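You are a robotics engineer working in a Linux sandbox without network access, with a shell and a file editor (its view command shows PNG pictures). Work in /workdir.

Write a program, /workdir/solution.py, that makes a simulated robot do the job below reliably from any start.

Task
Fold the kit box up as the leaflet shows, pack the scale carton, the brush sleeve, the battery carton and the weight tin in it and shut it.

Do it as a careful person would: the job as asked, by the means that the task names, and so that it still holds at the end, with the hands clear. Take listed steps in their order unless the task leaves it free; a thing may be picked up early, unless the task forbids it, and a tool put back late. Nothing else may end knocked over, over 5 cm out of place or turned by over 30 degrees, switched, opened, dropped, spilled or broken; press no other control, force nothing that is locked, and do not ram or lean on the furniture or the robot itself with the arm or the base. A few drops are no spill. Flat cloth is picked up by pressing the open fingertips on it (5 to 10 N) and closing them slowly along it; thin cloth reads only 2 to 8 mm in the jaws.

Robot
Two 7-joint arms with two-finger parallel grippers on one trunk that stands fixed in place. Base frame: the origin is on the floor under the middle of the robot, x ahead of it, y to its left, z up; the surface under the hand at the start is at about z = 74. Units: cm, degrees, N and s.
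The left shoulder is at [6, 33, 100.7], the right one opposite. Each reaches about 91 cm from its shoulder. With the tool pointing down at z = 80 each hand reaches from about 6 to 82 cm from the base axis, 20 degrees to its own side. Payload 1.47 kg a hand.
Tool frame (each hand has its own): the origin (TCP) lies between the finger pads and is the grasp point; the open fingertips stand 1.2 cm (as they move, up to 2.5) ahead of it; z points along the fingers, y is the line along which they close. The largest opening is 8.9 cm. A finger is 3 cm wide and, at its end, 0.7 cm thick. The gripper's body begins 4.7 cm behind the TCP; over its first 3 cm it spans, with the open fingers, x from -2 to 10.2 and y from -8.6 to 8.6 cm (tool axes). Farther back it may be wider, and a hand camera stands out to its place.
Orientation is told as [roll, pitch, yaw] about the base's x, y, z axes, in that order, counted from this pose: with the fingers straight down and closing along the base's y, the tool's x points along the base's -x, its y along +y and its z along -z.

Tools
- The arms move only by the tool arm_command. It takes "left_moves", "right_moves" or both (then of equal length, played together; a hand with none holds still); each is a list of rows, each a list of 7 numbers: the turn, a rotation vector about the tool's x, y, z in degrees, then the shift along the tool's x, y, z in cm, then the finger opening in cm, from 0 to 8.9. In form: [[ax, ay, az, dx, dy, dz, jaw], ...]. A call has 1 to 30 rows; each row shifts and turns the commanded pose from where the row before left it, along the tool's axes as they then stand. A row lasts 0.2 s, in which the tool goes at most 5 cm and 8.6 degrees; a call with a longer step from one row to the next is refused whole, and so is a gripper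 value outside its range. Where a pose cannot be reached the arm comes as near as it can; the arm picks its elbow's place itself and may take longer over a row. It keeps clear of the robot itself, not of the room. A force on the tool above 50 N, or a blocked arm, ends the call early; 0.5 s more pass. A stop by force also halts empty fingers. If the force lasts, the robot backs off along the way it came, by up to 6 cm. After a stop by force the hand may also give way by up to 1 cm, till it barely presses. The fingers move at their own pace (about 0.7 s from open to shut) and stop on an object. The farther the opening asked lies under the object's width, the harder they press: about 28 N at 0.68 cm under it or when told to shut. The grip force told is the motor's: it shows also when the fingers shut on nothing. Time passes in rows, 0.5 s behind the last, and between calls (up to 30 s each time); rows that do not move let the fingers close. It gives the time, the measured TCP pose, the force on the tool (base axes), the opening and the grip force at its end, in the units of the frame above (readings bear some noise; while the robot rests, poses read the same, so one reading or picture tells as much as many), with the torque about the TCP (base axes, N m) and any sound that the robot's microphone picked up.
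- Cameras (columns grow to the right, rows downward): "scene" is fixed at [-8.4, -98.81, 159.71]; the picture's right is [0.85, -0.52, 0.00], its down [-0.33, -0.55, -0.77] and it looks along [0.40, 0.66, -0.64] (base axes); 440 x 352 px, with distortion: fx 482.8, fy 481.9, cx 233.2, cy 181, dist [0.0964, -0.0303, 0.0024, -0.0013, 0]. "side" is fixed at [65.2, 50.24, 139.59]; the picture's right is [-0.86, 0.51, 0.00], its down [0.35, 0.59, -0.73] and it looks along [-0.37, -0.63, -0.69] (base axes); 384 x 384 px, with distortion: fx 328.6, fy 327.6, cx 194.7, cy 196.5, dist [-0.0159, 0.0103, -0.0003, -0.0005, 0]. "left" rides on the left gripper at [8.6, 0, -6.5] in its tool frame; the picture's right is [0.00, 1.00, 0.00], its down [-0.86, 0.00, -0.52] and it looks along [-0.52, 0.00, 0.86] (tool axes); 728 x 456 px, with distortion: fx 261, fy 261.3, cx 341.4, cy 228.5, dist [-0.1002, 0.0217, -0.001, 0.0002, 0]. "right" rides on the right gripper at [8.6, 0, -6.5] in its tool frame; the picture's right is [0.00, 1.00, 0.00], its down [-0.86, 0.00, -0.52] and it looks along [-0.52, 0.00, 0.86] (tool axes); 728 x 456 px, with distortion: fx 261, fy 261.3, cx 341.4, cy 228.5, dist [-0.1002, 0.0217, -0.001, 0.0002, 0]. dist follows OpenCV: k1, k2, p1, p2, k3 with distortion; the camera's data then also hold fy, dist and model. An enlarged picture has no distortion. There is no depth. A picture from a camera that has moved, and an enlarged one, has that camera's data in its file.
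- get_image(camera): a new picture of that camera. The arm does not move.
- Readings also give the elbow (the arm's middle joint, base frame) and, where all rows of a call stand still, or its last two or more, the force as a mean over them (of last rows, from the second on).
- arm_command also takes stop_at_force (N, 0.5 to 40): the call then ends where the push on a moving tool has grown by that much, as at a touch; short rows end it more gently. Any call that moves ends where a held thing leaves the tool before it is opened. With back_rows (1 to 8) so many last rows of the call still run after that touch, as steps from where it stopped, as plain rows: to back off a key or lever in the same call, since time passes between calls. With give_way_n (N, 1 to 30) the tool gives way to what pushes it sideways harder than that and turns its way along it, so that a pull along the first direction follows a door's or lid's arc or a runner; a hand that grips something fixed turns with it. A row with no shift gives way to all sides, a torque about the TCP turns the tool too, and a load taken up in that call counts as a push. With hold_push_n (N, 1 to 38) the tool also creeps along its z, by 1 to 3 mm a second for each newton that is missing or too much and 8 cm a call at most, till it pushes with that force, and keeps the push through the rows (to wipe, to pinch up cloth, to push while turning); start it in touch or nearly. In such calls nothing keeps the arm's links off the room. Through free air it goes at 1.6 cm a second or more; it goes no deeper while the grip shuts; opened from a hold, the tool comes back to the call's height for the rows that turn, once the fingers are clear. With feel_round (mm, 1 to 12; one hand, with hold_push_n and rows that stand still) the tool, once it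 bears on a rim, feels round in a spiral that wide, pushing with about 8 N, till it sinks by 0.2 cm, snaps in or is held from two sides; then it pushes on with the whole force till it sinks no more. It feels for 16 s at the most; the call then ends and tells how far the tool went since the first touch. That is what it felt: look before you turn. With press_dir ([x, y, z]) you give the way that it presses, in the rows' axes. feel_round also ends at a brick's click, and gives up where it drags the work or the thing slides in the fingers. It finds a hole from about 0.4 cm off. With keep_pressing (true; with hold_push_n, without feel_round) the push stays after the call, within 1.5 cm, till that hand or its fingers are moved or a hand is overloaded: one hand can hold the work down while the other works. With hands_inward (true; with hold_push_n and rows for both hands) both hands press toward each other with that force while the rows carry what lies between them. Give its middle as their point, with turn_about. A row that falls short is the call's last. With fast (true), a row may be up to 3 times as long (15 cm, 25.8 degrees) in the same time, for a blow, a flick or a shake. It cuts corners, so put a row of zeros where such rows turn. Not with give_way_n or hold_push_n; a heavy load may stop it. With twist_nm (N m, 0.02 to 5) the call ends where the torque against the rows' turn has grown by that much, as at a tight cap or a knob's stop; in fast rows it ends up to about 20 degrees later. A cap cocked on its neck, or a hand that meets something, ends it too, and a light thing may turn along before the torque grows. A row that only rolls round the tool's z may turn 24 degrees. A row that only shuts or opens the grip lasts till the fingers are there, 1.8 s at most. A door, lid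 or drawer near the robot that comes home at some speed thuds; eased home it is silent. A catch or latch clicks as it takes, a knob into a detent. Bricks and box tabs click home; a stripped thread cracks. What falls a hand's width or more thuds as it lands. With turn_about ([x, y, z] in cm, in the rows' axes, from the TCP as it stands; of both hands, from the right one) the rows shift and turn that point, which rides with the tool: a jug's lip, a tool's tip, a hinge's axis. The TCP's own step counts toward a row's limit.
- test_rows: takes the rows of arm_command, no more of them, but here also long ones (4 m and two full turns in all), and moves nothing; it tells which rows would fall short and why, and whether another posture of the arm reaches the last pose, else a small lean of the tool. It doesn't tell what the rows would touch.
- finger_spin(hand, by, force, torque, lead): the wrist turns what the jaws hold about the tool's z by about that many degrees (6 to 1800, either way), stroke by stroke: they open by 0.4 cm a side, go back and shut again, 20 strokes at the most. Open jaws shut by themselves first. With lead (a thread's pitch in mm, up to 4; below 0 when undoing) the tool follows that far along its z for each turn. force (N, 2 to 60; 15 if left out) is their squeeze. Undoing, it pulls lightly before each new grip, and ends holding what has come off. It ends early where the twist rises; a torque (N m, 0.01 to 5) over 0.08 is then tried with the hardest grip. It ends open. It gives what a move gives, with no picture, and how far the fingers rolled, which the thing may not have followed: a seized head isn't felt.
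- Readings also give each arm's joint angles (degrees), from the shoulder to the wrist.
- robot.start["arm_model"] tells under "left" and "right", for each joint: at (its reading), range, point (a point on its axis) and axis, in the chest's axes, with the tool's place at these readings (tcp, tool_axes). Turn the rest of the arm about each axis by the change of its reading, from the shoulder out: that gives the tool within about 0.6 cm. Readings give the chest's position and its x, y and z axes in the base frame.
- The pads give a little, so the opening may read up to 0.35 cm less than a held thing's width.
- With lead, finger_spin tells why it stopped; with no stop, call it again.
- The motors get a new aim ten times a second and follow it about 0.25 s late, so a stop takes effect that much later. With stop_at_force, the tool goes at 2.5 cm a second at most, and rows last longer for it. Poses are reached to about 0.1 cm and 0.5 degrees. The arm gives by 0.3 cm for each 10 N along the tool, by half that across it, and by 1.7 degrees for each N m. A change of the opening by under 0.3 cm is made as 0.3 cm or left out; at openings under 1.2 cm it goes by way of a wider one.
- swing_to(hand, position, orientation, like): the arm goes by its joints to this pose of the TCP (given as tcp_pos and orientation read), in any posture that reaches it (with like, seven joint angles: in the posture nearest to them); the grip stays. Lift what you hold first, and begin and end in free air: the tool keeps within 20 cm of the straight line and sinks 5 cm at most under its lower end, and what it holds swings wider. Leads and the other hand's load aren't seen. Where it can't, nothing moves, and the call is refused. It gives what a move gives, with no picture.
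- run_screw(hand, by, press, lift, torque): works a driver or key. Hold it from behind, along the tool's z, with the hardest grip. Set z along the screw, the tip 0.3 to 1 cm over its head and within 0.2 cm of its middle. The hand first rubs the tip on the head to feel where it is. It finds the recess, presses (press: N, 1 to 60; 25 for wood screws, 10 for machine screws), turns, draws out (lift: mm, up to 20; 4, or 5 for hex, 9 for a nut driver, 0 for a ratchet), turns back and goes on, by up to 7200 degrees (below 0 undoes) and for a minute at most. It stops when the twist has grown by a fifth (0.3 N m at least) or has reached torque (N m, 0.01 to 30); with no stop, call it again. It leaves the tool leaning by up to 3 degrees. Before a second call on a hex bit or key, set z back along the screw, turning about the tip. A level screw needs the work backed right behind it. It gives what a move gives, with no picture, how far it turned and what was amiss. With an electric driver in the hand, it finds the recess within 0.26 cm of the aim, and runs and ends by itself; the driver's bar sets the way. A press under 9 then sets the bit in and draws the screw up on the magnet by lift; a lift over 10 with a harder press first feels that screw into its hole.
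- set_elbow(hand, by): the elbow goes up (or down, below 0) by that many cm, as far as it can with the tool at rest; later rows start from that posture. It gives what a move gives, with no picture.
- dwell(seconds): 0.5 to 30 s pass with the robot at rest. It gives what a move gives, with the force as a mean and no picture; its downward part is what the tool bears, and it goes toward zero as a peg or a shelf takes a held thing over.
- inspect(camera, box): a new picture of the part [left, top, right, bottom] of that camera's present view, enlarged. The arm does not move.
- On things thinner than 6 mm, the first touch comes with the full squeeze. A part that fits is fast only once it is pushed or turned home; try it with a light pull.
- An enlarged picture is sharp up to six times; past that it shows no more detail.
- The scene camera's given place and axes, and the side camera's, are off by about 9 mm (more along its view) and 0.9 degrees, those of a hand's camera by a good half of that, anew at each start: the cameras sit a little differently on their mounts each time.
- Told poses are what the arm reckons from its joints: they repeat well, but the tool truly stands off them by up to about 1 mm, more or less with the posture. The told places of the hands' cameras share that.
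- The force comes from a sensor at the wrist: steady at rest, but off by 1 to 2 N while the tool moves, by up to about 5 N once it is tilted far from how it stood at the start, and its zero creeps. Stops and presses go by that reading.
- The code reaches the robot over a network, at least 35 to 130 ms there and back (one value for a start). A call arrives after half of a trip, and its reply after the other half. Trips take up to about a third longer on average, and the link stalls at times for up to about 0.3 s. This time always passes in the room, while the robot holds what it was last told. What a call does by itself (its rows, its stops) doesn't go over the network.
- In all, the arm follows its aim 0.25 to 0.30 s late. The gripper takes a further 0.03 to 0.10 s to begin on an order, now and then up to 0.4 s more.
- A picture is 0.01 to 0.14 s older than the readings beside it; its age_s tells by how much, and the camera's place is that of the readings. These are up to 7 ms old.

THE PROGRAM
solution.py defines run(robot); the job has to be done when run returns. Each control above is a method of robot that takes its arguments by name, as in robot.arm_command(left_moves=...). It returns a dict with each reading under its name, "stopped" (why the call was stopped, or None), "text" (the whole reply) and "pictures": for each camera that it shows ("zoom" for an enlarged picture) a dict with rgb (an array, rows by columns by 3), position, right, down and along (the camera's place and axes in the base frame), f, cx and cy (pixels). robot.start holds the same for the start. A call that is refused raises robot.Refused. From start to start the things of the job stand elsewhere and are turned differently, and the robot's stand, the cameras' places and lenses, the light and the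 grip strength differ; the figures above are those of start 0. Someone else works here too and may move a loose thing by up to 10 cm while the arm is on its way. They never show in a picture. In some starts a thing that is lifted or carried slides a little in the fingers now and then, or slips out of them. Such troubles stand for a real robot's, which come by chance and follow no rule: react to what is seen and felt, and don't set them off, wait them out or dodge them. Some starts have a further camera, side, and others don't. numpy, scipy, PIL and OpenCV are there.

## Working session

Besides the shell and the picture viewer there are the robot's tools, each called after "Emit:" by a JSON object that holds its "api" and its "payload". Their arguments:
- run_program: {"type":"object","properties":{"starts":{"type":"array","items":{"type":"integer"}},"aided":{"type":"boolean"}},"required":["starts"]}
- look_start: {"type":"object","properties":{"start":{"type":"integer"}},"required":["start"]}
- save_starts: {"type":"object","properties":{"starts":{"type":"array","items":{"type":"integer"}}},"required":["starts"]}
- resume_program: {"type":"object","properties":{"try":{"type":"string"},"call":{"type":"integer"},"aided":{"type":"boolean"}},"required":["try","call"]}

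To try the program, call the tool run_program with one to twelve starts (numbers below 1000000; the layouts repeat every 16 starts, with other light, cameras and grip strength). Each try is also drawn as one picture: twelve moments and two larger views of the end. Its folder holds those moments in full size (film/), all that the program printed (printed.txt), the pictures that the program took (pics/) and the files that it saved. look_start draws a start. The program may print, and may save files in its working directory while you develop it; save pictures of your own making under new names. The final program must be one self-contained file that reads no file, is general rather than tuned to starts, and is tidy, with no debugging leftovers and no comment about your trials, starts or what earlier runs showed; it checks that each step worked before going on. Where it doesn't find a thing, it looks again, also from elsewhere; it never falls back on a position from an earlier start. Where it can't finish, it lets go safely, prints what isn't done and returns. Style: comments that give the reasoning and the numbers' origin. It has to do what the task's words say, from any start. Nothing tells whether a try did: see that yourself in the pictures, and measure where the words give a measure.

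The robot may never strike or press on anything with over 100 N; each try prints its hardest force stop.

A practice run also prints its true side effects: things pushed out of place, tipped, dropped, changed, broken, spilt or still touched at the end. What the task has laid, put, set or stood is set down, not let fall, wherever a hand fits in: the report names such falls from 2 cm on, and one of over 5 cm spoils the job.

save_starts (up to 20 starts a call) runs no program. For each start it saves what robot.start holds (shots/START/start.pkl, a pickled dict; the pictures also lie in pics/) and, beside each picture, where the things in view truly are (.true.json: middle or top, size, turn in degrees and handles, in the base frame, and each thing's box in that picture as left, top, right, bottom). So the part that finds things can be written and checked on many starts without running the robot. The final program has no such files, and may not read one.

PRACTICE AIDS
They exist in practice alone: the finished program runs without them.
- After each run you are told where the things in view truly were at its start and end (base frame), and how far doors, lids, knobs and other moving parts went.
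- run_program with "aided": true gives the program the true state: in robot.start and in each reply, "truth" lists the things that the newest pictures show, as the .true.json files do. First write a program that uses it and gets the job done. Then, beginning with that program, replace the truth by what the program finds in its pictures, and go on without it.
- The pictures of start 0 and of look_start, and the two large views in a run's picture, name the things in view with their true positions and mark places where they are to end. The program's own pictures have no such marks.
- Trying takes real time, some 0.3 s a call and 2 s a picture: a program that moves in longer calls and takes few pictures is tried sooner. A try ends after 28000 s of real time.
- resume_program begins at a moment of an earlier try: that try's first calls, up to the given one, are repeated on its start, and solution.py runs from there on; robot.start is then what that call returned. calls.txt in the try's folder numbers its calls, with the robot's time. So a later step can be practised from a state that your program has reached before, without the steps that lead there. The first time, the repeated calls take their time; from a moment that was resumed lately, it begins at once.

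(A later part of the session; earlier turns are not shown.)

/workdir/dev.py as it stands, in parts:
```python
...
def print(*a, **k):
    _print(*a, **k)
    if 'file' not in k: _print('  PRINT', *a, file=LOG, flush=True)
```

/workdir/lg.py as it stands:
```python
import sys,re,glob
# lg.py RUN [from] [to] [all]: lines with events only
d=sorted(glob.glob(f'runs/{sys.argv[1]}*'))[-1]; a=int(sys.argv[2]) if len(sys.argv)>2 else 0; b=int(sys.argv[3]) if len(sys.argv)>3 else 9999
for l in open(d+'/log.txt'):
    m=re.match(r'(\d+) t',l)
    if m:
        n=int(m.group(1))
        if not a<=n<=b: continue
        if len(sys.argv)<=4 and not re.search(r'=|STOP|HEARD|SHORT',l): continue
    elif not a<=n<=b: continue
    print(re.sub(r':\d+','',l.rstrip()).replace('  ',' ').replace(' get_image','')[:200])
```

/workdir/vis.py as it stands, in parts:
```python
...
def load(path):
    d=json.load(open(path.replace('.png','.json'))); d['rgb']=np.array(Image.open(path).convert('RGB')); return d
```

```bash
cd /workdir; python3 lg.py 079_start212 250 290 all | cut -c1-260
```

```text
250 t528 crease_inner_wall L(-1.7 8.4 14.0) F(-0 -1 0) w4.0 J[96 37 -54 99 8 68 40]
251 t530 look L(0.1 11.9 18.0) F(-0 -1 0) w4.0 J[90 18 -54 110 17 60 27]
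252 t530 look L(0.1 12.1 18.0) F(-0 -1 0) w4.0 J[90 18 -54 111 17 60 27]
253 t530 view
 see 253 0.22 at 45.3,-12.3,-0.6
254 t534 roll_front_wall L(4.5 16.2 15.5) F(-0 -1 -0) w8.87 J[54 24 -42 114 69 75 -30]
255 t535 roll_front_wall L(4.5 16.2 15.7) F(-0 -1 0) w8.87 J[53 24 -42 114 69 76 -30]
256 t537 roll_front_wall L(3.2 9.6 5.7) F(-0 0 0) w8.87 J[55 37 -35 112 82 69 -37]
257 t541 roll_front_wall L(3.3 5.9 7.2) F(-1 4 0) w8.87 J[60 37 -35 107 78 64 -26]
258 t546 roll_front_wall L(3.5 6.8 6.6) F(-1 1 8) w3.92 J[68 40 -42 100 58 63 -4]
259 t549 roll_front_wall L(3.5 6.3 6.3) F(-0 -8 14) w3.08 J[74 48 -47 89 45 70 12]
260 t552 roll_front_wall L(3.5 6.5 5.8) F(2 -11 7) w2.48 J[74 49 -47 88 44 71 13]
261 t557 roll_front_wall dwell L(3.5 7.2 5.3) F(1 -4 2) w1.08 J[73 50 -47 88 44 72 13] R(0.0 -6.2 2.4) F(0 -2 35) w0.0 J[-2 18 6 139 69 44 -56]
262 t558 let_go R(-0.7 -6.1 2.4) F(2 -0 2) w0.0 J[-2 17 6 140 69 44 -55]
263 t560 let_go R(-0.7 -6.1 4.3) F(1 -0 -0) w0.0 J[-1 13 6 141 66 45 -52]
264 t561 let_go R(-0.7 -6.1 15.3) F(1 -0 -0) w0.0 J[-2 -4 4 141 54 56 -34]
265 t566 press_tabs_home R(-6.0 -3.9 15.9) F(0 -0 -1) w0.0 J[-16 -36 52 158 32 30 100]
266 t566 press_tabs_home R(-5.9 -4.0 16.1) F(0 0 -1) w0.0 J[-16 -37 52 158 32 30 100]
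267 t569 press_tabs_home R(-6.2 6.3 10.9) F(0 0 -1) w0.0 J[-37 -27 86 149 27 21 118] SHORT row 8 (row 8: the arm would meet the other arm; short by 0.9 cm and 0.0 degrees)
 PRINT Trying again: right hand out of reach, approached as far as the arm can
268 t569 attempt R(-6.3 6.3 11.1) F(0 0 -1) w0.0 J[-36 -27 85 149 27 22 118] SHORT row 1 (row 1: the arm would meet the other arm; short by 2.7 cm and 0.0 degrees)
269 t571 attempt R(-6.3 6.4 11.1) F(0 0 -1) w8.87 J[-36 -27 85 149 27 22 118] SHORT row 1 (row 1: the arm would meet the other arm; short by 3.5 cm and 0.0 degrees)
 PRINT Stopped because the robot refuses a call: it found no way there; nothing moved. Not done: fold the tray; fold the lid; pack the scale carton; pack the brush sleeve; pack the battery carton; pac
270 t572 stand_clear L(3.5 7.5 5.1) F(-0 -1 1) w3.04 J[73 50 -47 88 43 72 14]
271 t573 stand_clear L(4.1 7.5 8.1) F(0 -1 0) w3.04 J[72 48 -48 86 41 75 15]
272 t574 stand_clear L(4.1 7.5 22.0) F(0 -1 0) w2.95 J[72 40 -52 74 35 92 20]
273 t577 stand_clear L(-7.8 40.2 27.9) F(0 -1 0) w2.95 J[76 -38 -52 125 -23 92 33]
274 t578 stand_clear R(-7.4 6.4 13.9) F(0 0 -1) w8.87 J[-25 -31 75 149 28 28 118]
275 t579 stand_clear R(-7.4 6.3 22.0) F(0 -0 -1) w8.87 J[-17 -39 60 142 26 44 115]
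276 t581 stand_clear R(-7.2 -15.9 27.8) F(0 -0 -0) w8.87 J[-14 -53 20 155 19 55 84]
```

View /workdir/runs/079_start212/film.png

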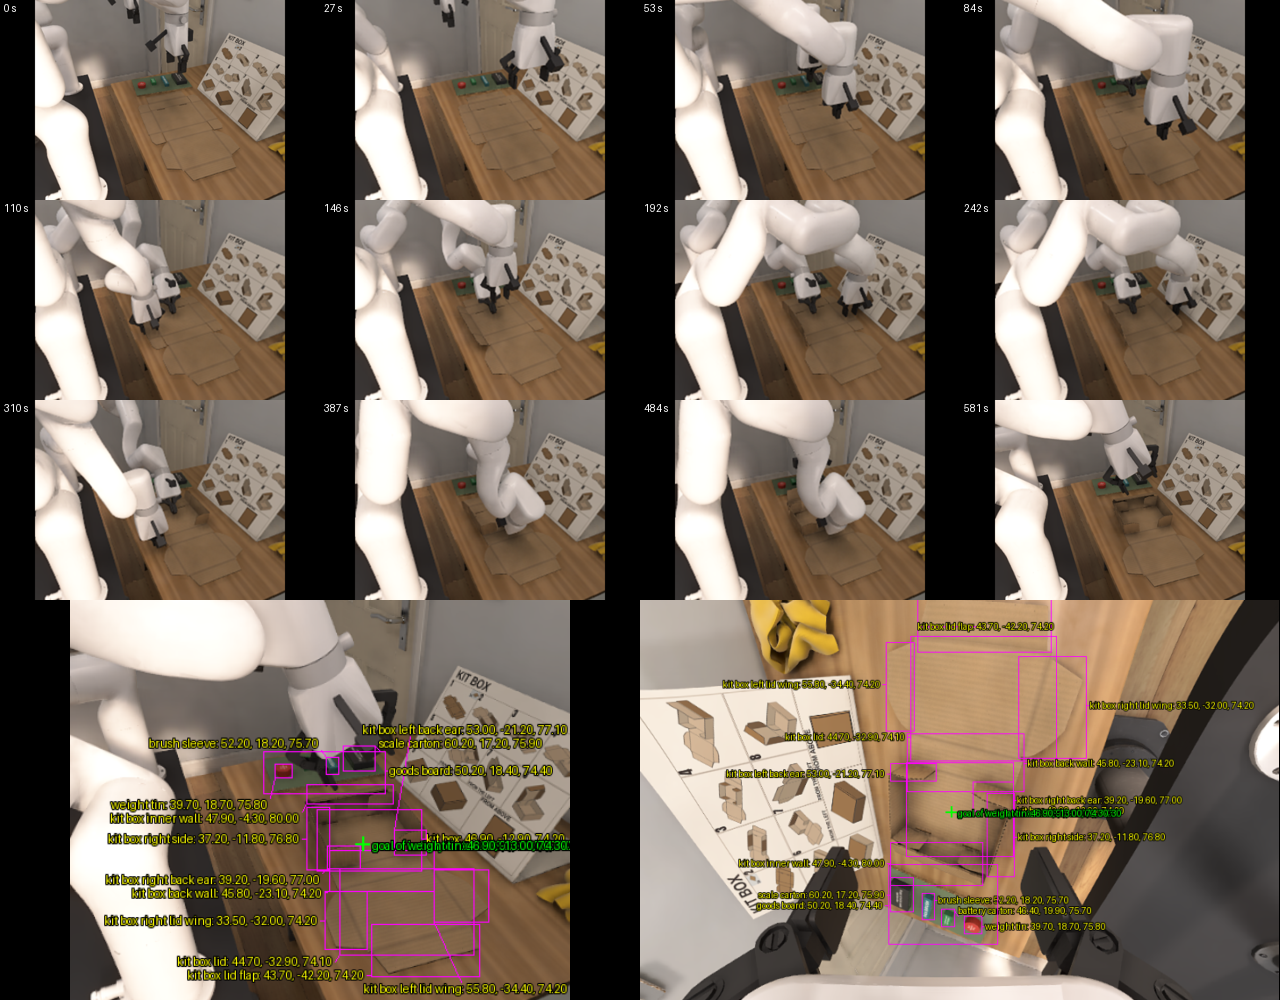

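```bash
cd /workdir; cat kin.py; python3 - <<'E'
import pickle
s=pickle.load(open('shots/0/start.pkl','rb'))
for k,v in s['arm_model']['right'].items():
    print(k, v)
E
```

```text
import pickle,numpy as np
from scipy.spatial.transform import Rotation as R
M=pickle.load(open('/workdir/shots/11/start.pkl','rb'))['arm_model']; CH=np.array([0,0,100.7])
def rod(a,t):
    K=np.array([[0,-a[2],a[1]],[a[2],0,-a[0]],[-a[1],a[0],0]]); return np.eye(3)+np.sin(t)*K+(1-np.cos(t))*K@K
class Arm:
    def __init__(s,h):
        m=M[h]; s.q0=np.array(m['at']); s.P=np.array(m['point']); s.A=np.array(m['axis']); s.A/=np.linalg.norm(s.A,axis=1)[:,None]
        s.tcp=np.array(m['tcp']); s.T=R.from_matrix(np.array(m['tool_axes']).T).as_matrix(); s.rng=np.array(m['range'])
    def fk(s,q):
        Rm=np.eye(3); t=np.zeros(3); P=[];A=[]
        for p,a,d in zip(s.P,s.A,np.radians(q-s.q0)):
            P.append(Rm@p+t+CH); A.append(Rm@a); o=rod(a,d); t=t+Rm@(p-o@p); Rm=Rm@o
        return Rm@s.tcp+t+CH,Rm@s.T,np.array(P),np.array(A)
    def jac(s,q):
        p,r,P,A=s.fk(q); return p,r,np.vstack([np.cross(A,p-P).T/100,A.T*0.3])
    def step(s,q,p1,r1,like=None,gain=0,its=3):
        for i in range(its):
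            p,r,J=s.jac(q); e=np.r_[(p1-p)/100,R.from_matrix(r1@r.T).as_rotvec()*0.3]
            Ji=J.T@np.linalg.inv(J@J.T+1e-5*np.eye(6)); d=np.degrees(Ji@e)
            if like is not None and i<its-1: d+=(np.eye(7)-Ji@J)@(like-q)*gain
            q=q+d*min(1,20/max(np.abs(d).max(),1e-9))
        return q
    def solve(s,p,r,like): return s.step(np.array(like,float),p,r,np.array(like,float),0.5,40)
at [83.44, -17.45, -49.5, 113.06, -13.27, 78.78, -142.01]
range [[-175.0, 175.0], [-116.0, 118.0], [-175.0, 175.0], [-3.0, 181.0], [-175.0, 175.0], [-95.0, 178.0], [-175.0, 175.0]]
point [[6.0, -33.0, 0.0], [6.0, -33.0, 0.0], [5.0, -41.73, 27.95], [9.33, -38.95, 28.97], [38.09, -18.81, 29.71], [38.09, -18.81, 29.71], [44.07, -14.12, 20.01]]
axis [[0.0, 0.0, 1.0], [-0.9935, 0.1142, 0.0], [-0.0342, -0.2979, 0.954], [-0.5624, 0.7948, 0.228], [0.7735, 0.6031, -0.1945], [-0.6144, 0.789, 0.0029], [-0.0018, 0.0024, -1.0]]
slides [False, False, False, False, False, False, False]
tcp [44.04, -14.08, 5.03]
tool_axes [[-1.0, 0.0014, 0.0018], [0.0014, 1.0, 0.0024], [-0.0018, 0.0024, -1.0]]
```

```bash
cd /workdir; for r in runs/07[489]_*; do echo "$r $(grep -h ' see ' $r/log.txt | awk -v n=$(grep -m1 press_tabs $r/log.txt | cut -d' ' -f1) '$2<n' | tail -1)"; grep "roll_front_wall.*dwell" $r/log.txt | tail -1 | grep -o "J\[[^]]*\]" | head -1;  grep "press_tabs" $r/log.txt | sed -n '2p;3p;5p' | cut -d' ' -f1,4- | cut -c1-150; grep HEARD $r/log.txt | cut -c1-90; done
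```

```text
runs/074_start205   see 251 0.19 at 45.8,-12.6,0.2
J[72 51 -47 86 44 73 14]
264  R(-6.0 -4.0 16.0) F(0 -1 1) w0.0 J[-16 -42 63 165 49 16 92]
265  R(-6.4 7.3 8.7) F(0 -1 1) w0.0 J[-42 -38 104 152 50 6 109]
267  R(-6.4 7.3 8.0) F(-6 -5 19) w0.0 J[-45 -37 107 152 51 3 109]
269 t556 press_tabs_home:1183  R(-6.4 7.3 7.8) F(-7 -5 28) w0.0 J[-46 -36 108 152 52 2 109
runs/074_start206   see 258 0.22 at 44.6,-24.6,-1.5
J[66 63 -38 56 42 81 29]
271  R(-6.0 -4.0 16.0) F(-2 2 1) w0.0 J[-4 -46 29 179 35 12 83]
272  R(-6.4 7.2 8.6) F(-2 2 1) w0.0 J[-36 -29 63 170 -46 -10 171]
276  R(-6.0 -4.0 16.0) F(-2 2 1) w0.0 J[7 -44 -4 179 -31 11 125]
runs/074_start207   see 265 0.20 at 42.8,-10.4,0.2
J[80 47 -52 97 46 70 11]
278  R(-6.0 -4.0 16.0) F(0 1 -0) w0.0 J[-8 -47 63 167 44 19 104]
279  R(-6.4 7.2 8.6) F(0 1 -0) w0.0 J[-35 -41 102 152 46 9 120]
281  R(-6.4 7.3 8.0) F(-5 -3 19) w0.0 J[-37 -41 104 152 46 8 120]
282 t598 press_tabs_home:1183  R(-6.3 7.3 7.8) F(-7 -3 23) w0.0 J[-37 -41 105 152 46 7 120
runs/074_start208   see 255 0.18 at 41.4,-13.8,1.9
J[82 48 -52 95 47 70 16]
268  R(-6.0 -3.9 16.1) F(0 -0 -0) w0.0 J[9 -46 37 176 14 16 118]
269  R(-6.4 7.4 8.7) F(-0 -0 0) w0.0 J[-24 -30 84 164 1 2 150]
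271  R(-6.4 7.4 8.0) F(-4 -4 19) w0.0 J[-28 -31 88 164 1 -0 152]
294 t593 press_tabs_home:1183  R(-6.3 7.5 7.8) F(-6 -8 38) w0.0 J[-29 -31 89 163 0 -1 153]
runs/078_start209   see 247 0.21 at 44.5,-18.3,0.6
J[72 54 -43 78 43 74 22]
260  R(-6.0 -4.0 16.0) F(1 0 0) w0.0 J[-9 -39 36 166 27 29 92]
261  R(-5.9 7.2 8.7) F(0 -0 0) w0.0 J[-30 -21 76 159 20 12 118]
263  R(-5.9 7.3 8.2) F(-2 -2 10) w0.0 J[-33 -20 79 159 19 10 119]
267 t565 press_tabs_home:1189  R(-5.9 7.2 8.0) F(-2 -1 22) w0.0 J[-34 -20 80 159 19 8 120]
runs/078_start210   see 251 0.21 at 47.1,-14.8,1.7
J[69 53 -44 79 43 74 19]
264  R(-5.9 -3.9 16.0) F(-0 0 0) w0.0 J[-16 -31 45 159 28 27 94]
265  R(-6.0 7.3 8.8) F(0 0 0) w0.0 J[-48 -19 93 151 16 13 120]
267  R(-6.0 7.4 8.2) F(-3 -2 11) w0.0 J[-52 -19 97 151 16 12 121]
270 t578 press_tabs_home:1191  R(-6.0 7.3 8.0) F(-1 -1 21) w0.0 J[-53 -19 98 152 17 10 121
runs/078_start213   see 251 0.21 at 43.2,-20.2,-2.0
J[71 55 -41 74 41 75 23]
264  R(-6.0 -3.9 16.0) F(0 -0 1) w0.0 J[-12 -46 39 168 34 34 89]
265  R(-6.0 7.3 8.8) F(-0 -0 0) w0.0 J[-27 -26 75 160 33 14 110]
267  R(-6.0 7.3 8.2) F(-2 -1 9) w0.0 J[-29 -24 78 161 33 12 111]
271 t568 press_tabs_home:1189  R(-6.0 7.2 7.9) F(-3 -1 24) w0.0 J[-30 -24 79 161 33 10 111
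runs/078_start214 
runs/078_start219   see 318 0.20 at 44.0,-17.2,2.6
J[73 51 -43 83 42 72 22]
333  R(-6.0 -3.9 16.0) F(-0 0 -0) w0.0 J[-5 -38 34 166 25 29 94]
334  R(-6.0 7.2 8.6) F(0 0 -0) w0.0 J[-27 -19 74 159 16 11 121]
336  R(-6.0 7.3 8.2) F(-5 -2 10) w0.0 J[-30 -19 77 159 15 10 122]
339 t664 press_tabs_home:1191  R(-6.0 7.2 8.0) F(-1 -1 22) w0.0 J[-31 -18 78 160 15 8 122]
runs/078_start222   see 251 0.22 at 44.4,-24.5,-2.1
J[66 63 -39 56 42 81 28]
264  R(-6.0 -4.0 16.0) F(-0 -0 0) w0.0 J[-15 -43 32 169 31 32 82]
265  R(-6.0 7.2 8.8) F(-0 -0 -0) w0.0 J[-24 -23 65 164 30 10 105]
267  R(-6.0 7.2 8.2) F(-3 -2 11) w0.0 J[-26 -21 67 164 29 8 106]
270 t572 press_tabs_home:1191  R(-6.0 7.1 7.9) F(-0 -1 22) w0.0 J[-27 -20 68 165 29 6 106]
runs/079_start211   see 275 0.19 at 50.7,-14.3,-1.4
J[59 57 -37 67 38 77 18]
289  R(-6.0 -3.9 16.0) F(-0 -0 -0) w0.0 J[-36 -32 64 151 39 29 89]
290  R(-6.0 7.2 8.7) F(-1 0 0) w0.0 J[-62 -31 105 141 41 19 103]
292  R(-5.9 7.2 8.2) F(-5 -3 11) w0.0 J[-64 -31 108 141 42 18 103]
296 t606 press_tabs_home:1201  R(-6.0 7.1 7.9) F(-2 0 23) w0.0 J[-64 -30 109 142 43 16 102
runs/079_start212   see 253 0.22 at 45.3,-12.3,-0.6
J[73 50 -47 88 44 72 13]
266  R(-5.9 -4.0 16.1) F(0 0 -1) w0.0 J[-16 -37 52 158 32 30 100]
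267  R(-6.2 6.3 10.9) F(0 0 -1) w0.0 J[-37 -27 86 149 27 21 118] SHORT row 8 (row 8: the arm would meet the other arm; short by 0.9 cm and 0.0 degrees
runs/079_start213   see 251 0.20 at 43.2,-20.3,-2.0
J[72 55 -41 74 42 75 23]
264  R(-6.0 -4.0 16.1) F(-0 0 1) w0.0 J[-12 -46 39 168 34 34 89]
265  R(-6.0 7.1 8.8) F(-0 -0 1) w0.0 J[-26 -26 74 161 33 14 111]
267  R(-5.9 7.2 8.2) F(-5 -3 13) w0.0 J[-29 -24 77 161 32 12 112]
271 t566 press_tabs_home:1201  R(-6.0 7.1 7.9) F(-4 -2 26) w0.0 J[-29 -24 78 162 32 10 112
runs/079_start214   see 286 0.21 at 39.5,-7.7,0.3
J[83 38 -50 109 41 62 12]
299  R(-6.0 -4.0 16.0) F(0 -1 0) w0.0 J[12 -35 36 162 8 32 128]
300  R(-6.1 7.2 8.6) F(0 -0 0) w0.0 J[-36 -14 92 148 -14 20 159]
302  R(-6.0 7.2 8.2) F(-2 -3 9) w0.0 J[-39 -14 95 148 -13 19 159]
306 t634 press_tabs_home:1201  R(-6.0 7.1 7.9) F(-2 -3 26) w0.0 J[-39 -15 96 149 -13 17 16
runs/079_start230   see 298 0.19 at 39.2,-8.1,0.1
J[82 37 -49 109 40 62 13]
311  R(-6.0 -3.9 16.0) F(0 0 1) w0.0 J[21 -33 26 163 -3 32 136]
312  R(-5.9 7.2 8.8) F(0 0 1) w0.0 J[-30 -4 83 148 -35 24 176]
314  R(-5.9 7.3 8.2) F(-3 -4 13) w0.0 J[-43 -6 98 148 -32 22 174]
318 t635 press_tabs_home:1201  R(-5.9 7.2 7.9) F(-0 -1 22) w0.0 J[-43 -7 96 148 -33 20 175
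```

```bash
cd /workdir && ls && wc -l src/*.py && cat src/e_steps.py
```

```text
__pycache__
clear.py
cols.npy
dev.py
ed.py
exp
goals.pkl
jreach.py
jsim.py
jsum.py
kin.py
last.sh
lay.py
lg.py
lib.py
mk.sh
mk2.sh
mkres.py
mock.py
mont.py
off.py
pics
rep.py
runs
shots
show.py
solution.py
src
src_059
src_060
src_067
src_074
src_foot.py
start0
t10.py
t11.py
t12.py
t13.py
t14.py
t15.py
t16.py
t17.py
t18.py
t19.py
t2.py
t20.py
t21.py
t3.py
t4.py
t5.py
t6.py
t7.py
t8.py
t9.py
t_flat.py
v
vis.py
  102 src/a_geom.py
  200 src/b_robot.py
   74 src/c_box.py
  245 src/d1_view.py
  120 src/d2_things.py
  107 src/d3_eyes.py
  529 src/e_steps.py
  150 src/f_pack.py
 1527 total
# ------------------------------------------------------------------------------------ the job

def front_point(front, top, inner, along, u=0.0):
    """A point on the inner wall, along cm from its crease, for these three crease angles."""
    return (HINGE['front wall'] + U * u + LENGTH['front wall'] * rising(V, front)
            + LENGTH['wall top'] * rising(V, front + top) + along * rising(V, front + top + inner))


def lid_point(back, lid, along, u=0.0):
    """A point on the lid, along cm from its crease, for these two crease angles."""
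    return (HINGE['back wall'] + U * u + LENGTH['back wall'] * rising(-V, back)
            + along * rising(-V, back + lid))


def behind(hinge, out, length, angle, radius, axes):
    """The pose in which a shut finger's back lies against the outer face of a raised panel.
    Up to 90 degrees the panel's edge rides on the finger; beyond, the fingertip presses the face."""
    along, normal = rising(out, angle), rising(out, angle - 90)
    finger = -np.sign(axes[:, 1] @ out)
    if angle <= 90:
        # The finger reaches up to 2.4 below the edge, which bears on its bar, 1.3 from the middle.
        edge = hinge + along * length + normal * CARD / 2
        overlap = min(edge[2] - 0.2, np.interp(angle, [40, 90], [2.4, length - radius + 0.8]))
        edge -= out * np.interp(angle, [15, 30, 60, 90], [0, 0.3, 0.3, 0])
        return edge - axes @ vec(0, finger * 1.3, tip_ahead(0) - overlap), axes, 0.0
    tip = foremost(tip_points(0, [finger]) @ axes.T, -normal)
    return hinge + along * radius + normal * CARD / 2 - tip, axes, 0.0


def behind_lid(angle):
    """The finger's pose behind the lid; the angle is the back wall's and the lid's together."""
    lid = max(angle - 90, min(12, angle / 5))   # the lid's crease gives 12 before the wall stands
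    # While the lid is low, an upright finger would push it edge-on: a leaning one ramps it up.
    axes = tool(U, -V, np.interp(angle, [20, 60, 160], [40, 0, 30]))
    return behind(lid_point(angle - lid, lid, 0, -3.5), -V, 14.4, angle,
                  np.interp(angle, [90, 170], [12.6, 10.5]), axes)


class Folder(Eyes):
    """The steps of the leaflet. Each begins with a look and raises Failed if it did not work."""

    def attempt(self, hand, step, *arguments):
        """Do a step; if it fails, take the hand back and try again."""
        for _ in range(2):
            try:
                return step(*arguments)
            except Failed as error:
                print('Trying again:', error)
                hand.withdraw()
        return step(*arguments)

    # ---- holding and moving the box

    def hold(self, hand, point, axes, force=35):
        """Pin the box with shut fingers. The hand keeps pressing while the other one works: with
        35 N on it, friction holds the blank against a push of about 10 N."""
        box = self.box
        self.look(hand, (0, point[1] / 4, 22), U)
        position, _, _ = touching(point, UP, axes)
        hand.travel(*box.put(position + UP * 9, axes, 0.0))
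        if hand.move(box.at(position + UP * 0.7), stop_at_force=8):
            raise Failed('the finger meets something above the place where it is to hold the box')
        hand.press(force, 10, keep_pressing=True)
        hand.press_true(force, keep_pressing=True)
        if hand.force[2] < force / 2 or box.local(hand.pose[0])[2] < position[2] - 1.5:
            raise Failed('the finger misses the box')
        hand.pinning = force

    def let_go(self, hand):
        """Ease the push off first, or the arm would spring sideways and take the box along."""
        hand.press(1, 3)
        hand.come_off(UP * 2)
        hand.shift(UP * 11)

    def slide_blank(self, goal):
        """Press the flat blank with both hands and slide it to a pose. The pads grip card better
        than the table does, and two of them, 27 apart, can also turn it."""
        box, link = self.box, self.link
        spots = {self.right: vec(0, -17, CARD + tip_ahead(0)), self.left: vec(0, 10, CARD + tip_ahead(0))}
        for hand, spot in spots.items():
            hand.travel(*box.put(spot + UP * 12, tool(V * hand.side), 0.0))
        before = box.pose
        if not self.track(self.view(self.right)) or norm(box.pose[:2] - before[:2]) > 1.5:
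            return      # it has been moved meanwhile
        link.play({hand: [(box.at(spot + UP * 0.4), hand.aim[1], None)] for hand, spot in spots.items()})
        link.play({hand: [(*hand.aim, None)] * 6 for hand in spots}, hold_push_n=12)
        change, middle = goal - box.pose, box.at(0, 0, 0)
        # Half a centimetre a row; a degree moves the farther hand by 0.3.
        parts = sweep(0, 1, 0.5 / max(norm(change[:2]), abs(change[2]) * 0.3, 0.5))[1:]
        link.play({hand: [(middle + vec(*change[:2], 0) * t + rot(UP, change[2] * t) @ (hand.aim[0] - middle),
                           rot(UP, change[2] * t) @ hand.aim[1], None) for t in parts]
                   for hand in spots}, hold_push_n=12)
        link.play({hand: [(hand.aim[0] + UP * z, hand.aim[1], None) for z in (1, 14)] for hand in spots})
        for hand in spots:
            hand.aim = hand.pose
        box.pose = goal.copy()

    def place_blank(self):
        """Lay the blank straight, with room for a finger all round it, and pin it. The far side
        wall's edge is 15 from the middle and a hand behind it needs 6 more; the inner wall's is
        at 19.15."""
        left, right = self.left, self.right
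        self.survey()
        foot, slope = self.leaflet
        y = self.board_edge(foot - 21) - 19.15 - 2.5
        foot += slope * (y - 5)
        # The farther right the blank lies, the nearer it has to be for the left arm to reach it;
        # but the table may end as little as 39 before the leaflet.
        goal = vec(np.clip(np.interp(y, [-22, -16], [42, 49]), foot - 23, foot - 21), y, 0)

        def in_place(slack):
            return norm(self.box.pose[:2] - goal[:2]) < slack and abs(self.box.pose[2]) < 3 * slack

        for _ in range(7):
            if in_place(1):
                right.travel(*self.box.put(vec(-6, -30, 20), tool(-V)))
                self.attempt(left, self.hold, left, vec(0, 4, CARD), tool(-V, V, 45))
                self.look(right, (-3, -8, 18), -V)
                if in_place(2):
                    return
                self.let_go(left)
                left.travel(*self.box.put(vec(0, 24, 22), tool(V)))
            self.slide_blank(goal)
            left.travel(*self.box.put(vec(0, 24, 22), tool(V)))
            self.look(right, (0, -10, 24), -V)
        raise Failed('the blank does not slide to its place')

    # ---- raising a panel that lies flat

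    def stroke(self, hand, edge, out, radius, camera, force, angles):
        """Set one pad on the table by a panel's edge, push against the edge and rise along an arc:
        friction takes the edge up. Tell through how many of the angles it stayed on the pad."""
        box, jaw, gap = self.box, 4.0, 0.6
        axes = tool(camera, out, 6)     # the lean keeps the other finger 0.4 higher, over the card
        pad = axes @ vec(0, np.sign(axes[:, 1] @ out) * jaw / 2, tip_ahead(jaw))
        start = edge + out * gap - pad
        hand.travel(*box.put(start + UP * 6, axes, jaw))
        hand.move(box.at(start + UP * 0.35))
        free = hand.force
        hand.press(6, 4, may_stop=True)
        # The finger slides up to the edge and on by as much as it yields, at about 16 N a cm.
        hand.shift(box.axes @ -out * (gap + 0.1 + force / 16), step=0.12, may_stop=True, **hand.pushing(6))
        kept = 0
        for a0, a1 in zip([0, *angles], angles):
            centre = hand.aim[0] - box.axes @ rising(out, a0) * radius
            arc = np.linspace(a0, a1, min(int(radius * (a1 - a0) / 8), 30))     # 0.14 cm a row
            hand.follow([(centre + box.axes @ rising(out, a) * radius, hand.aim[1], None) for a in arc],
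                        may_stop=True, **hand.pushing(force, box.axes @ -out))
            if norm(hand.force - free) < 1.3:   # no more than the sensor's drift: it has slipped off
                break
            kept += 1
        hand.shift(box.axes @ out * ((start - box.local(hand.aim[0])) @ out), step=0.7, may_stop=True)
        hand.come_off(UP)
        return kept

    def lift(self, hand, name, hinge, length, camera, place, first_radius=None):
        """Bend a flat panel up so far that it stays off the table and a finger fits behind it.
        Flat card takes 13 N to start; once its edge is off the table, 5 N carry it further."""
        out = OUT[name]
        edge = hinge * vec(1, 1, 0) + out * length
        for _ in range(4):
            started = self.stroke(hand, edge, out, first_radius or length, camera, 13, [25, 40])
            self.look(hand, place, camera)
            if started:
                raised = self.stroke(hand, edge, out, length, camera, 5, [35, 62]) == 2
                self.box.angles[name] = 27 if raised else 15
                self.look(hand, place, camera)
                if raised:
                    return
        raise Failed(f'the {name} does not come off the table')

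    def push_over(self, hand, hinge, out, length, camera, angle, trail):
        """Push a raised panel over with the back of a shut finger and hold it there a while. Open
        fingers would curl in under such a load."""
        def at(a, overlap=0.9):
            axes = tool(camera, out, np.interp(a, [90, 150], [0, trail]))
            return behind(hinge, out, length, a, length - overlap, axes)

        box = self.box
        start, axes, _ = at(15)
        start = start + out * 0.8
        hand.travel(*box.put(start + UP * 7, axes, 0.0))
        hand.move(box.at(start), step=2)
        hand.follow(box.path(map(at, sweep(15, 90, 5))))
        hand.follow(box.path(map(at, sweep(95, angle, 5))), stop_at_force=25)
        self.link.dwell(12)
        # On the way back the finger lies lower, or the panel's edge would catch under its bar.
        hand.follow(box.path(at(a, 1.7) for a in sweep(angle - 18, 95, 8)))
        hand.shift(box.axes @ out * 2, step=0.7)
        hand.shift(UP * 6)

    def fold_flat_panel(self, name, across, camera, angle, wanted, place, trail=0):
        """Card springs back to about two thirds of what it is folded beyond 14 degrees, if it is
        held for 10 s. So fold a panel to an angle well past the one wanted, and measure from a place
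        where it rests. The finger works this far across from the panel's middle, and its wrist
        trails by up to trail degrees."""
        hand, box = self.right, self.box
        hinge = HINGE[name] + across
        self.look(hand, place, camera)
        if box.angles[name] < 45:
            self.lift(hand, name, hinge, LENGTH[name], camera, place)
        for extra in (0, 6):
            self.push_over(hand, hinge, OUT[name], LENGTH[name], camera, angle + extra, trail)
            box.angles[name] = wanted
            self.look(hand, place, camera, {name: (25, 115)})
            if box.angles[name] > wanted - 7:
                break
        if box.angles[name] < wanted - 18:
            raise Failed(f'the {name} does not stay up')

    # ---- ears

    def sweep_ear(self, hand, side, end, angle):
        """Swing an ear in with the fingertip just over the floor; a higher push tips the side wall."""
        hinge, inward, outward = vec(side * 9.65, end * 7.33, 0), -U * side, V * end

        def at(a, clear=0.0):
            along, ahead = outward * cos(a) + inward * sin(a), inward * cos(a) - outward * sin(a)
            # The wrist trails; in front it also leans to the left, or the far ear is out of reach.
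            lean = -ahead * 10 + V * (end > 0) * 15 * max(cos(a), 0)
            axes = tool(outward, lean, norm(lean))
            points = tip_points(0) @ axes.T
            tip = foremost(points * vec(1, 1, 0), ahead) + UP * points[:, 2].min()
            # It pushes 4.3 out on an ear 5.9 long, and passes 0.35 over the card.
            return hinge + along * 4.3 - ahead * CARD / 2 - inward * clear + UP * 0.65 - tip, axes, 0.0

        box = self.box
        start, axes, _ = at(0, 2.4)
        hand.travel(*box.put(start + UP * 9, axes, 0.0))
        if hand.move(box.at(start), stop_at_force=8):
            raise Failed('something is in the way beside an ear')
        hand.follow(box.path([at(0, 1.3), *map(at, sweep(0, angle, 10))]), step=1, stop_at_force=15)
        self.link.dwell(8)
        hand.follow(box.path(map(at, sweep(angle, 60, 15))), step=1.5)
        hand.shift(UP * 8)

    def fold_ear(self, hand, where, end, angle):
        """An ear that rests at 65 or more is taken along by the wall that comes up outside it."""
        side, toward = SIDES[where], 1 if end == 'front' else -1
        name, place = f'{where} {end} ear', (side * 6, toward * 8, 18)
        self.look(hand, place, V * toward)
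        self.sweep_ear(hand, side, toward, angle)
        self.box.angles[name] = 84
        self.look(hand, place, V * toward, {where + ' side': (65, 100), name: (20, 125)})
        if self.box.angles[name] < 65:
            raise Failed(f'the {name} does not stay in')

    # ---- front wall

    def crease_inner_wall(self):
        """Take the inner wall by its faces and turn it. A push on its face would bend only the
        crease of the wall top, and the wall would later jam edge-on against the floor."""
        hand, box = self.left, self.box

        def at(front, top, inner, jaw, along=5.2):
            # Working off the middle and leaning toward the robot keeps the wrist within reach. If
            # the box is far off, the pads twist on the card to lean more, and keep off the near ear.
            more = far * np.interp(front + top + inner, [75, 135], [0, 1])
            axes = tool(U, V, 90 - front - top - inner) @ rot(V, 8 + 17 * more)
            return front_point(front, top, inner, along, far - 1), axes, jaw

        self.look(hand, (0, 12, 18), U)
        far = np.interp(norm(box.pose[:2] - hand.shoulder[:2]), [65, 68], [0, 1])
        if box.angles['front wall'] < 20:
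            # The first stroke bends the nearest creases, 5.9 from the edge, whatever its arc.
            length = sum(LENGTH[name] for name in ('front wall', 'wall top', 'inner wall'))
            self.lift(hand, 'front wall', HINGE['front wall'], length, U, (0, 12, 18), 5.9)
        # The wall rests at about 27: the lower finger goes under it and lifts it into the grip.
        position, axes = at(38, 0, 0, 8.0, 6.4)[0], at(45, 0, 0, 8.0)[1]
        # Leaning so, the hand comes nearly in line with the forearm, where the wrist can flip over.
        # With the shoulder turned toward the box from the outset, the wrist stays bent.
        ready = position - axes[:, 2] * 6 + UP * 2
        hand.home()
        hand.swing(box.at(ready + UP * 8), box.axes @ axes, [55, -15, -30, 145, 60, 35, -15])
        hand.move(box.at(ready), jaw=8.0)
        hand.move(box.at(position), step=2)
        hand.follow(box.path(at(44 + 8 * t, 0, 0, 7 - 5.5 * t, 6.2 - t) for t in sweep(0, 1, 0.2)))
        if not hand.pinch_card():
            box.angles['front wall'] = 15
            raise Failed('the inner wall is not between the fingers')
        # The front wall goes flat again meanwhile, so that the hand turns over the floor.
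        hand.follow(box.path(at(np.interp(t, [0, 0.6], [52, 1]), 5 * t, 130 * t, 0.0)
                             for t in sweep(0.04, 1, 0.04)), stop_at_force=30)
        self.link.dwell(8)
        # Back to where the crease rests, with the front wall bent up to stay off the table.
        hand.follow(box.path(at(np.interp(t, [0.3, 1], [1, 55]), 5, np.interp(t, [0, 0.6], [130, 72]), 0.0)
                             for t in sweep(0.07, 1, 0.07)))
        self.link.dwell(3)
        hand.follow(box.path(at(a, 5, 72, 0.0) for a in (50, 45, 40, 35)))
        hand.grip(4.0)
        hand.shift(hand.aim[1][:, 2] * -6)
        box.angles.update({'front wall': 28, 'wall top': 7, 'inner wall': 65})

    def roll_front_wall(self):
        """Stand the front wall up with one finger and draw the inner wall down with the other."""
        hand, box = self.left, self.box

        def outer_tip(point, lean, jaw):
            # The hand works off the middle and leans outward, to leave room for the other hand.
            axes = tool(U, V, lean)
            outer = np.sign(axes[:, 1] @ V)
            axes = axes @ rot(V, 12 * outer)
            return point + U * 3 - axes @ vec(0, outer * jaw / 2, tip_ahead(jaw)), axes, jaw

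        def raising(a):
            """The outer fingertip on the front wall's outer face, with the wall at this angle."""
            height = np.interp(a, [22, 60], [4.2, 3.2])
            point = HINGE['front wall'] + height * rising(V, a) + CARD / 2 * rising(V, a - 90)
            return outer_tip(point, np.interp(a, [40, 90], [48, 42]), 8.9)

        def closing(a):
            """The inner fingertip on the inner wall, with both creases together at this angle; the
            outer one stays on the upright wall's face at v = 7.8."""
            top = np.interp(a, [120, 180], [20, 55])
            along = np.interp(a, [90, 180], [3.9, 3.2])
            inner = front_point(89, top, a - top, along) + CARD / 2 * rising(V, a)
            lean = np.interp(a, [50, 90, 130, 170], [48, 34, 16, 0])
            jaw = (7.8 - inner[1]) / cos(lean)
            return outer_tip(inner + jaw * rising(V, -lean), lean, jaw)

        self.look(hand, (0, 12, 18), U)
        position, axes, _ = raising(22)
        entry = position + V * 2.3 * (box.angles['front wall'] < 35)    # round the fold, if it is low
        hand.travel(*box.put(entry - axes[:, 2] * 6 + UP * 6, axes, 8.9))
        hand.follow(box.path((p, axes) for p in (entry - axes[:, 2] * 4, entry, position)), step=1.5)
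        hand.follow(box.path(map(raising, sweep(30, 86, 4))))
        hand.follow(box.path(map(closing, sweep(45, 120, 5))), step=1, stop_at_force=35)
        for _ in range(3):
            for angles in (sweep(125, 165, 5), (170, 175, 180, 180, 180)):
                hand.follow(box.path(map(closing, angles)), step=1, stop_at_force=35)
            # The fold has to push the ears down, and they give way only slowly.
            for _ in range(4):
                if hand.width < 1.4:    # the finished double wall is 1 thick
                    return
                self.link.dwell(5)
            # Opening a little lets a stuck ear settle before the next squeeze.
            hand.follow(box.path(map(closing, sweep(150, 110, 10))), may_stop=True)
        hand.grip(6.0)
        box.angles.update({'front wall': 43, 'wall top': 12, 'inner wall': 75})
        raise Failed('the inner wall does not come down')

    def press_tabs_home(self):
        """Press the wall top down while the left hand keeps the double wall pinched. The push grows
        until both tabs have clicked; the hand leans toward the robot, away from the other one."""
        hand, box = self.right, self.box
        position, axes, _ = touching(vec(-5.5, 7.2, 5.95), UP, tool(-V, -U, 22))
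        hand.travel(*box.put(vec(-6, -4, 16), axes, 0.0))
        hand.follow(box.path((position + by, axes) for by in (vec(-1, -4, 4), UP * 2, UP * 0.3)), step=2)
        self.link.heard = ''
        # The inner wall has 0.3 to sink: a pinch that sinks farther draws it along and does not brake it.
        self.left.shift(UP * -0.8, step=0.2)
        for force in (10, 20, 25, 30, 35, 38, 38, 38):
            hand.press(force, 4)
            # The wall top turns about its outer edge, so a slight inward drag adds to the leverage.
            hand.press_true(force, box.axes @ -V * force / 7)
            if self.link.heard.count('click') >= 2:
                break
        hand.come_off(UP * 3)
        hand.shift(box.axes @ vec(-4, 0, 3))
        hand.travel(*box.put(vec(-8, -30, 22), tool(-V)))
        if 'click' not in self.link.heard:
            raise Failed('the tabs do not click into their slots')
        box.angles.update({name: 90 for name in CREASES if 'side' in name or 'front' in name})
        box.angles.update({'wall top': 83, 'inner wall': 97})

    def draw_tray(self):
        """Draw the tray by its front wall to the board, where the left hand reaches all of it."""
        hand, box = self.left, self.box
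        hand.grip(0.5)
        way = self.board_edge(box.pose[0]) - 7.8 - 4 - box.pose[1]      # 4 stay free for a finger
        hand.shift(V * way, step=0.8)
        box.pose[1] += way
        hand.grip(4.0)
        hand.shift(UP * 9)

    def flatten_wall_top(self):
        """The tabs catch while the wall top still slopes. The fingers' flat end, laid across it,
        bears on its inner edge, where a push has the most leverage."""
        self.hold(self.left, vec(0, 6.0, 5.7), tool(V, V, -5), 38)
        self.link.dwell(4)
        self.let_go(self.left)
        self.box.angles.update({'wall top': 90, 'inner wall': 90})

    # ---- back wall and lid

    def steady(self):
        """Pin the tray by its front wall, out of the lid's way. The fingers' flat end lies on the
        wall's outer edge, and its lower corner hangs outside, so the wall cannot slip from under it."""
        self.attempt(self.left, self.hold, self.left, vec(3, 9.0, 5.3), tool(V, V, 20), 20)

    def push_lid(self, start, end):
        """Put a finger behind the lid and push it from one angle to another."""
        hand, box = self.right, self.box
        position, axes, _ = behind_lid(start)
        position = position - V * 3.5
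        hand.travel(*box.put(position + UP * 9, axes, 0.0))
        hand.move(box.at(position), step=2)
        hand.follow(box.path(map(behind_lid, sweep(start, end, 3))), step=1.5)

    def raise_back_wall(self):
        """Lift the lid by its flap until a finger fits under it, then push the wall upright."""
        hand, box = self.right, self.box

        def at(lid, flap, jaw, along=4.5):
            point = lid_point(lid, 0, LENGTH['lid'], -2) + along * rising(-V, flap)
            return point, tool(U, V, flap - 90), jaw

        self.look(hand, (0, -22, 22), U)
        position, axes, _ = at(0, 75, 6.0, 5.4)
        hand.travel(*box.put(position - axes[:, 2] * 6, axes, 6.0))
        hand.move(box.at(position), step=2)
        hand.follow(box.path([at(0, 75, 3.0, 4.9), at(0, 75, 1.5)]))
        if not hand.pinch_card():
            raise Failed('the flap is not between the fingers')
        # Bent to 54, the back wall keeps the lid's far end well off the table.
        hand.follow(box.path(at(a, 75 + 0.9 * a, 0.0) for a in sweep(3, 54, 3)))
        self.link.dwell(3)
        hand.follow(box.path(at(a, 72 + a, 0.0) for a in sweep(50, 26, 4)))
        hand.grip(4.0)
        hand.shift(hand.aim[1][:, 2] * -5)
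        self.push_lid(12, 110)
        self.link.dwell(10)
        hand.follow(box.path(map(behind_lid, sweep(100, 40, 10))))
        hand.shift(UP * 6)
        box.angles.update({'back wall': 32, 'lid': 2})
        self.look(hand, (3, -18, 28), U, {'back wall': (0, 70)})
        if box.angles['back wall'] < 18:
            raise Failed('the back wall does not stay up')

    def swing_lid(self, wide_open):
        """The right hand swings the lid over. The left one holds the tray till the lid bears down
        on it, and then tucks the flap in behind the front wall."""
        left, right, box = self.left, self.right, self.box

        def swing(start, end):
            if right.follow(box.path(map(behind_lid, sweep(start + 2, end, 2))), stop_at_force=15):
                raise Failed('the lid is blocked')

        def tucking(v, z=6.15):
            """The fingers' narrow side toward the flap, their end just over the wall top."""
            axes = tool(V, V, 10)
            return box.put(vec(3, v, z) - axes @ vec(-1.6, 0, tip_ahead(0)), axes, 0.0)

        if wide_open:
            self.steady()
            self.look(right, (0, -18, 28), U)
            self.push_lid(12, 100)
            swing(100, 124)
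            left.press(1, 3)
            left.come_off(UP * 0.8)
            left.move(*tucking(11), step=1)
        else:
            left.travel(*tucking(13, 14))
            left.move(*tucking(11), step=2)
            self.push_lid(100, 124)
        # At 156 the flap's edge is just over the front wall, whose inner face is at v = 6.8; by
        # 168 it is inside. The wings, creased square, go in by themselves.
        swing(124, 156)
        left.move(*tucking(5.8), step=0.4)
        swing(156, 168)
        left.move(*tucking(10), step=1)
        left.move(*tucking(16, 14))
        swing(168, 180)
        # Held shut a while and let go slowly, the lid is kept down by the flap's friction.
        self.link.dwell(10)
        right.shift(UP * 2, step=0.1)
        box.angles.update({'back wall': 88, 'lid': 92, 'flap': 88})

    def shut(self):
        """Swing the lid over until it is seen to stay shut by itself."""
        left, right, box = self.left, self.right, self.box
        gap = 90
        for _ in range(4):
            try:
                self.swing_lid(gap == 90)
            except Failed as error:
                print('Trying again:', error)
                left.withdraw()
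                box.angles.update({'back wall': 50, 'lid': 34})     # as far as they spring back
            right.withdraw()
            right.travel(*box.put(vec(-4, -32, 26), tool(U)))
            left.grip(8.9)
            gap = lid_gap(box, self.look(left, (0, 11, 16), V))
            if gap <= 3:
                return
        raise Failed('the lid does not stay shut')

    # ---- the leaflet's steps in their order

    def fold_tray(self):
        """Side walls, ears, then the front wall rolled over the ears. Each hand holds while the
        other folds at its own end. Folded to 140 or 150, a crease rests a little short of square."""
        left, right, box = self.left, self.right, self.box
        for where, side in SIDES.items():
            self.attempt(right, self.fold_flat_panel, where + ' side', -3 * V, -V, 150, 84,
                         (side * 3, -8, 18))
        for where in ('far', 'near'):
            self.attempt(right, self.fold_ear, right, where, 'back', 148)
        self.let_go(left)
        left.travel(*box.put(vec(0, 26, 20), tool(V)))
        self.attempt(right, self.hold, right, vec(0, -5, CARD), tool(U, -V, 42))
        for where in ('far', 'near'):
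            self.attempt(left, self.fold_ear, left, where, 'front', 140)
        self.attempt(left, self.crease_inner_wall)
        self.attempt(left, self.roll_front_wall)
        self.let_go(right)
        self.attempt(right, self.press_tabs_home)
        self.draw_tray()
        self.attempt(left, self.flatten_wall_top)

    def fold_lid(self):
        """The wings and the flap are pre-creased while the lid still lies on the table: there it can be
        held, and the raised flap is then the handle by which to lift it."""
        left, right, box = self.left, self.right, self.box
        self.attempt(left, self.hold, left, vec(0, -17, CARD), tool(U, V, 35))
        # The wings have to rest square, or they would land on top of the side walls.
        for where, side in SIDES.items():
            self.attempt(right, self.fold_flat_panel, where + ' wing', -2.5 * V, -V, 155, 89,
                         (side * 3, -25, 18))
        # The flap is left short of square, so that it will rub on the front wall and keep the lid shut.
        self.attempt(right, self.fold_flat_panel, 'flap', -2 * U, U, 122, 71, (-3, -28, 18), 30)
        right.travel(*box.put(vec(-6, -34, 22), tool(U)))
        self.let_go(left)
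        self.steady()
        self.attempt(right, self.raise_back_wall)
        right.travel(*box.put(vec(-4, -32, 26), tool(U)))
        self.let_go(left)
```

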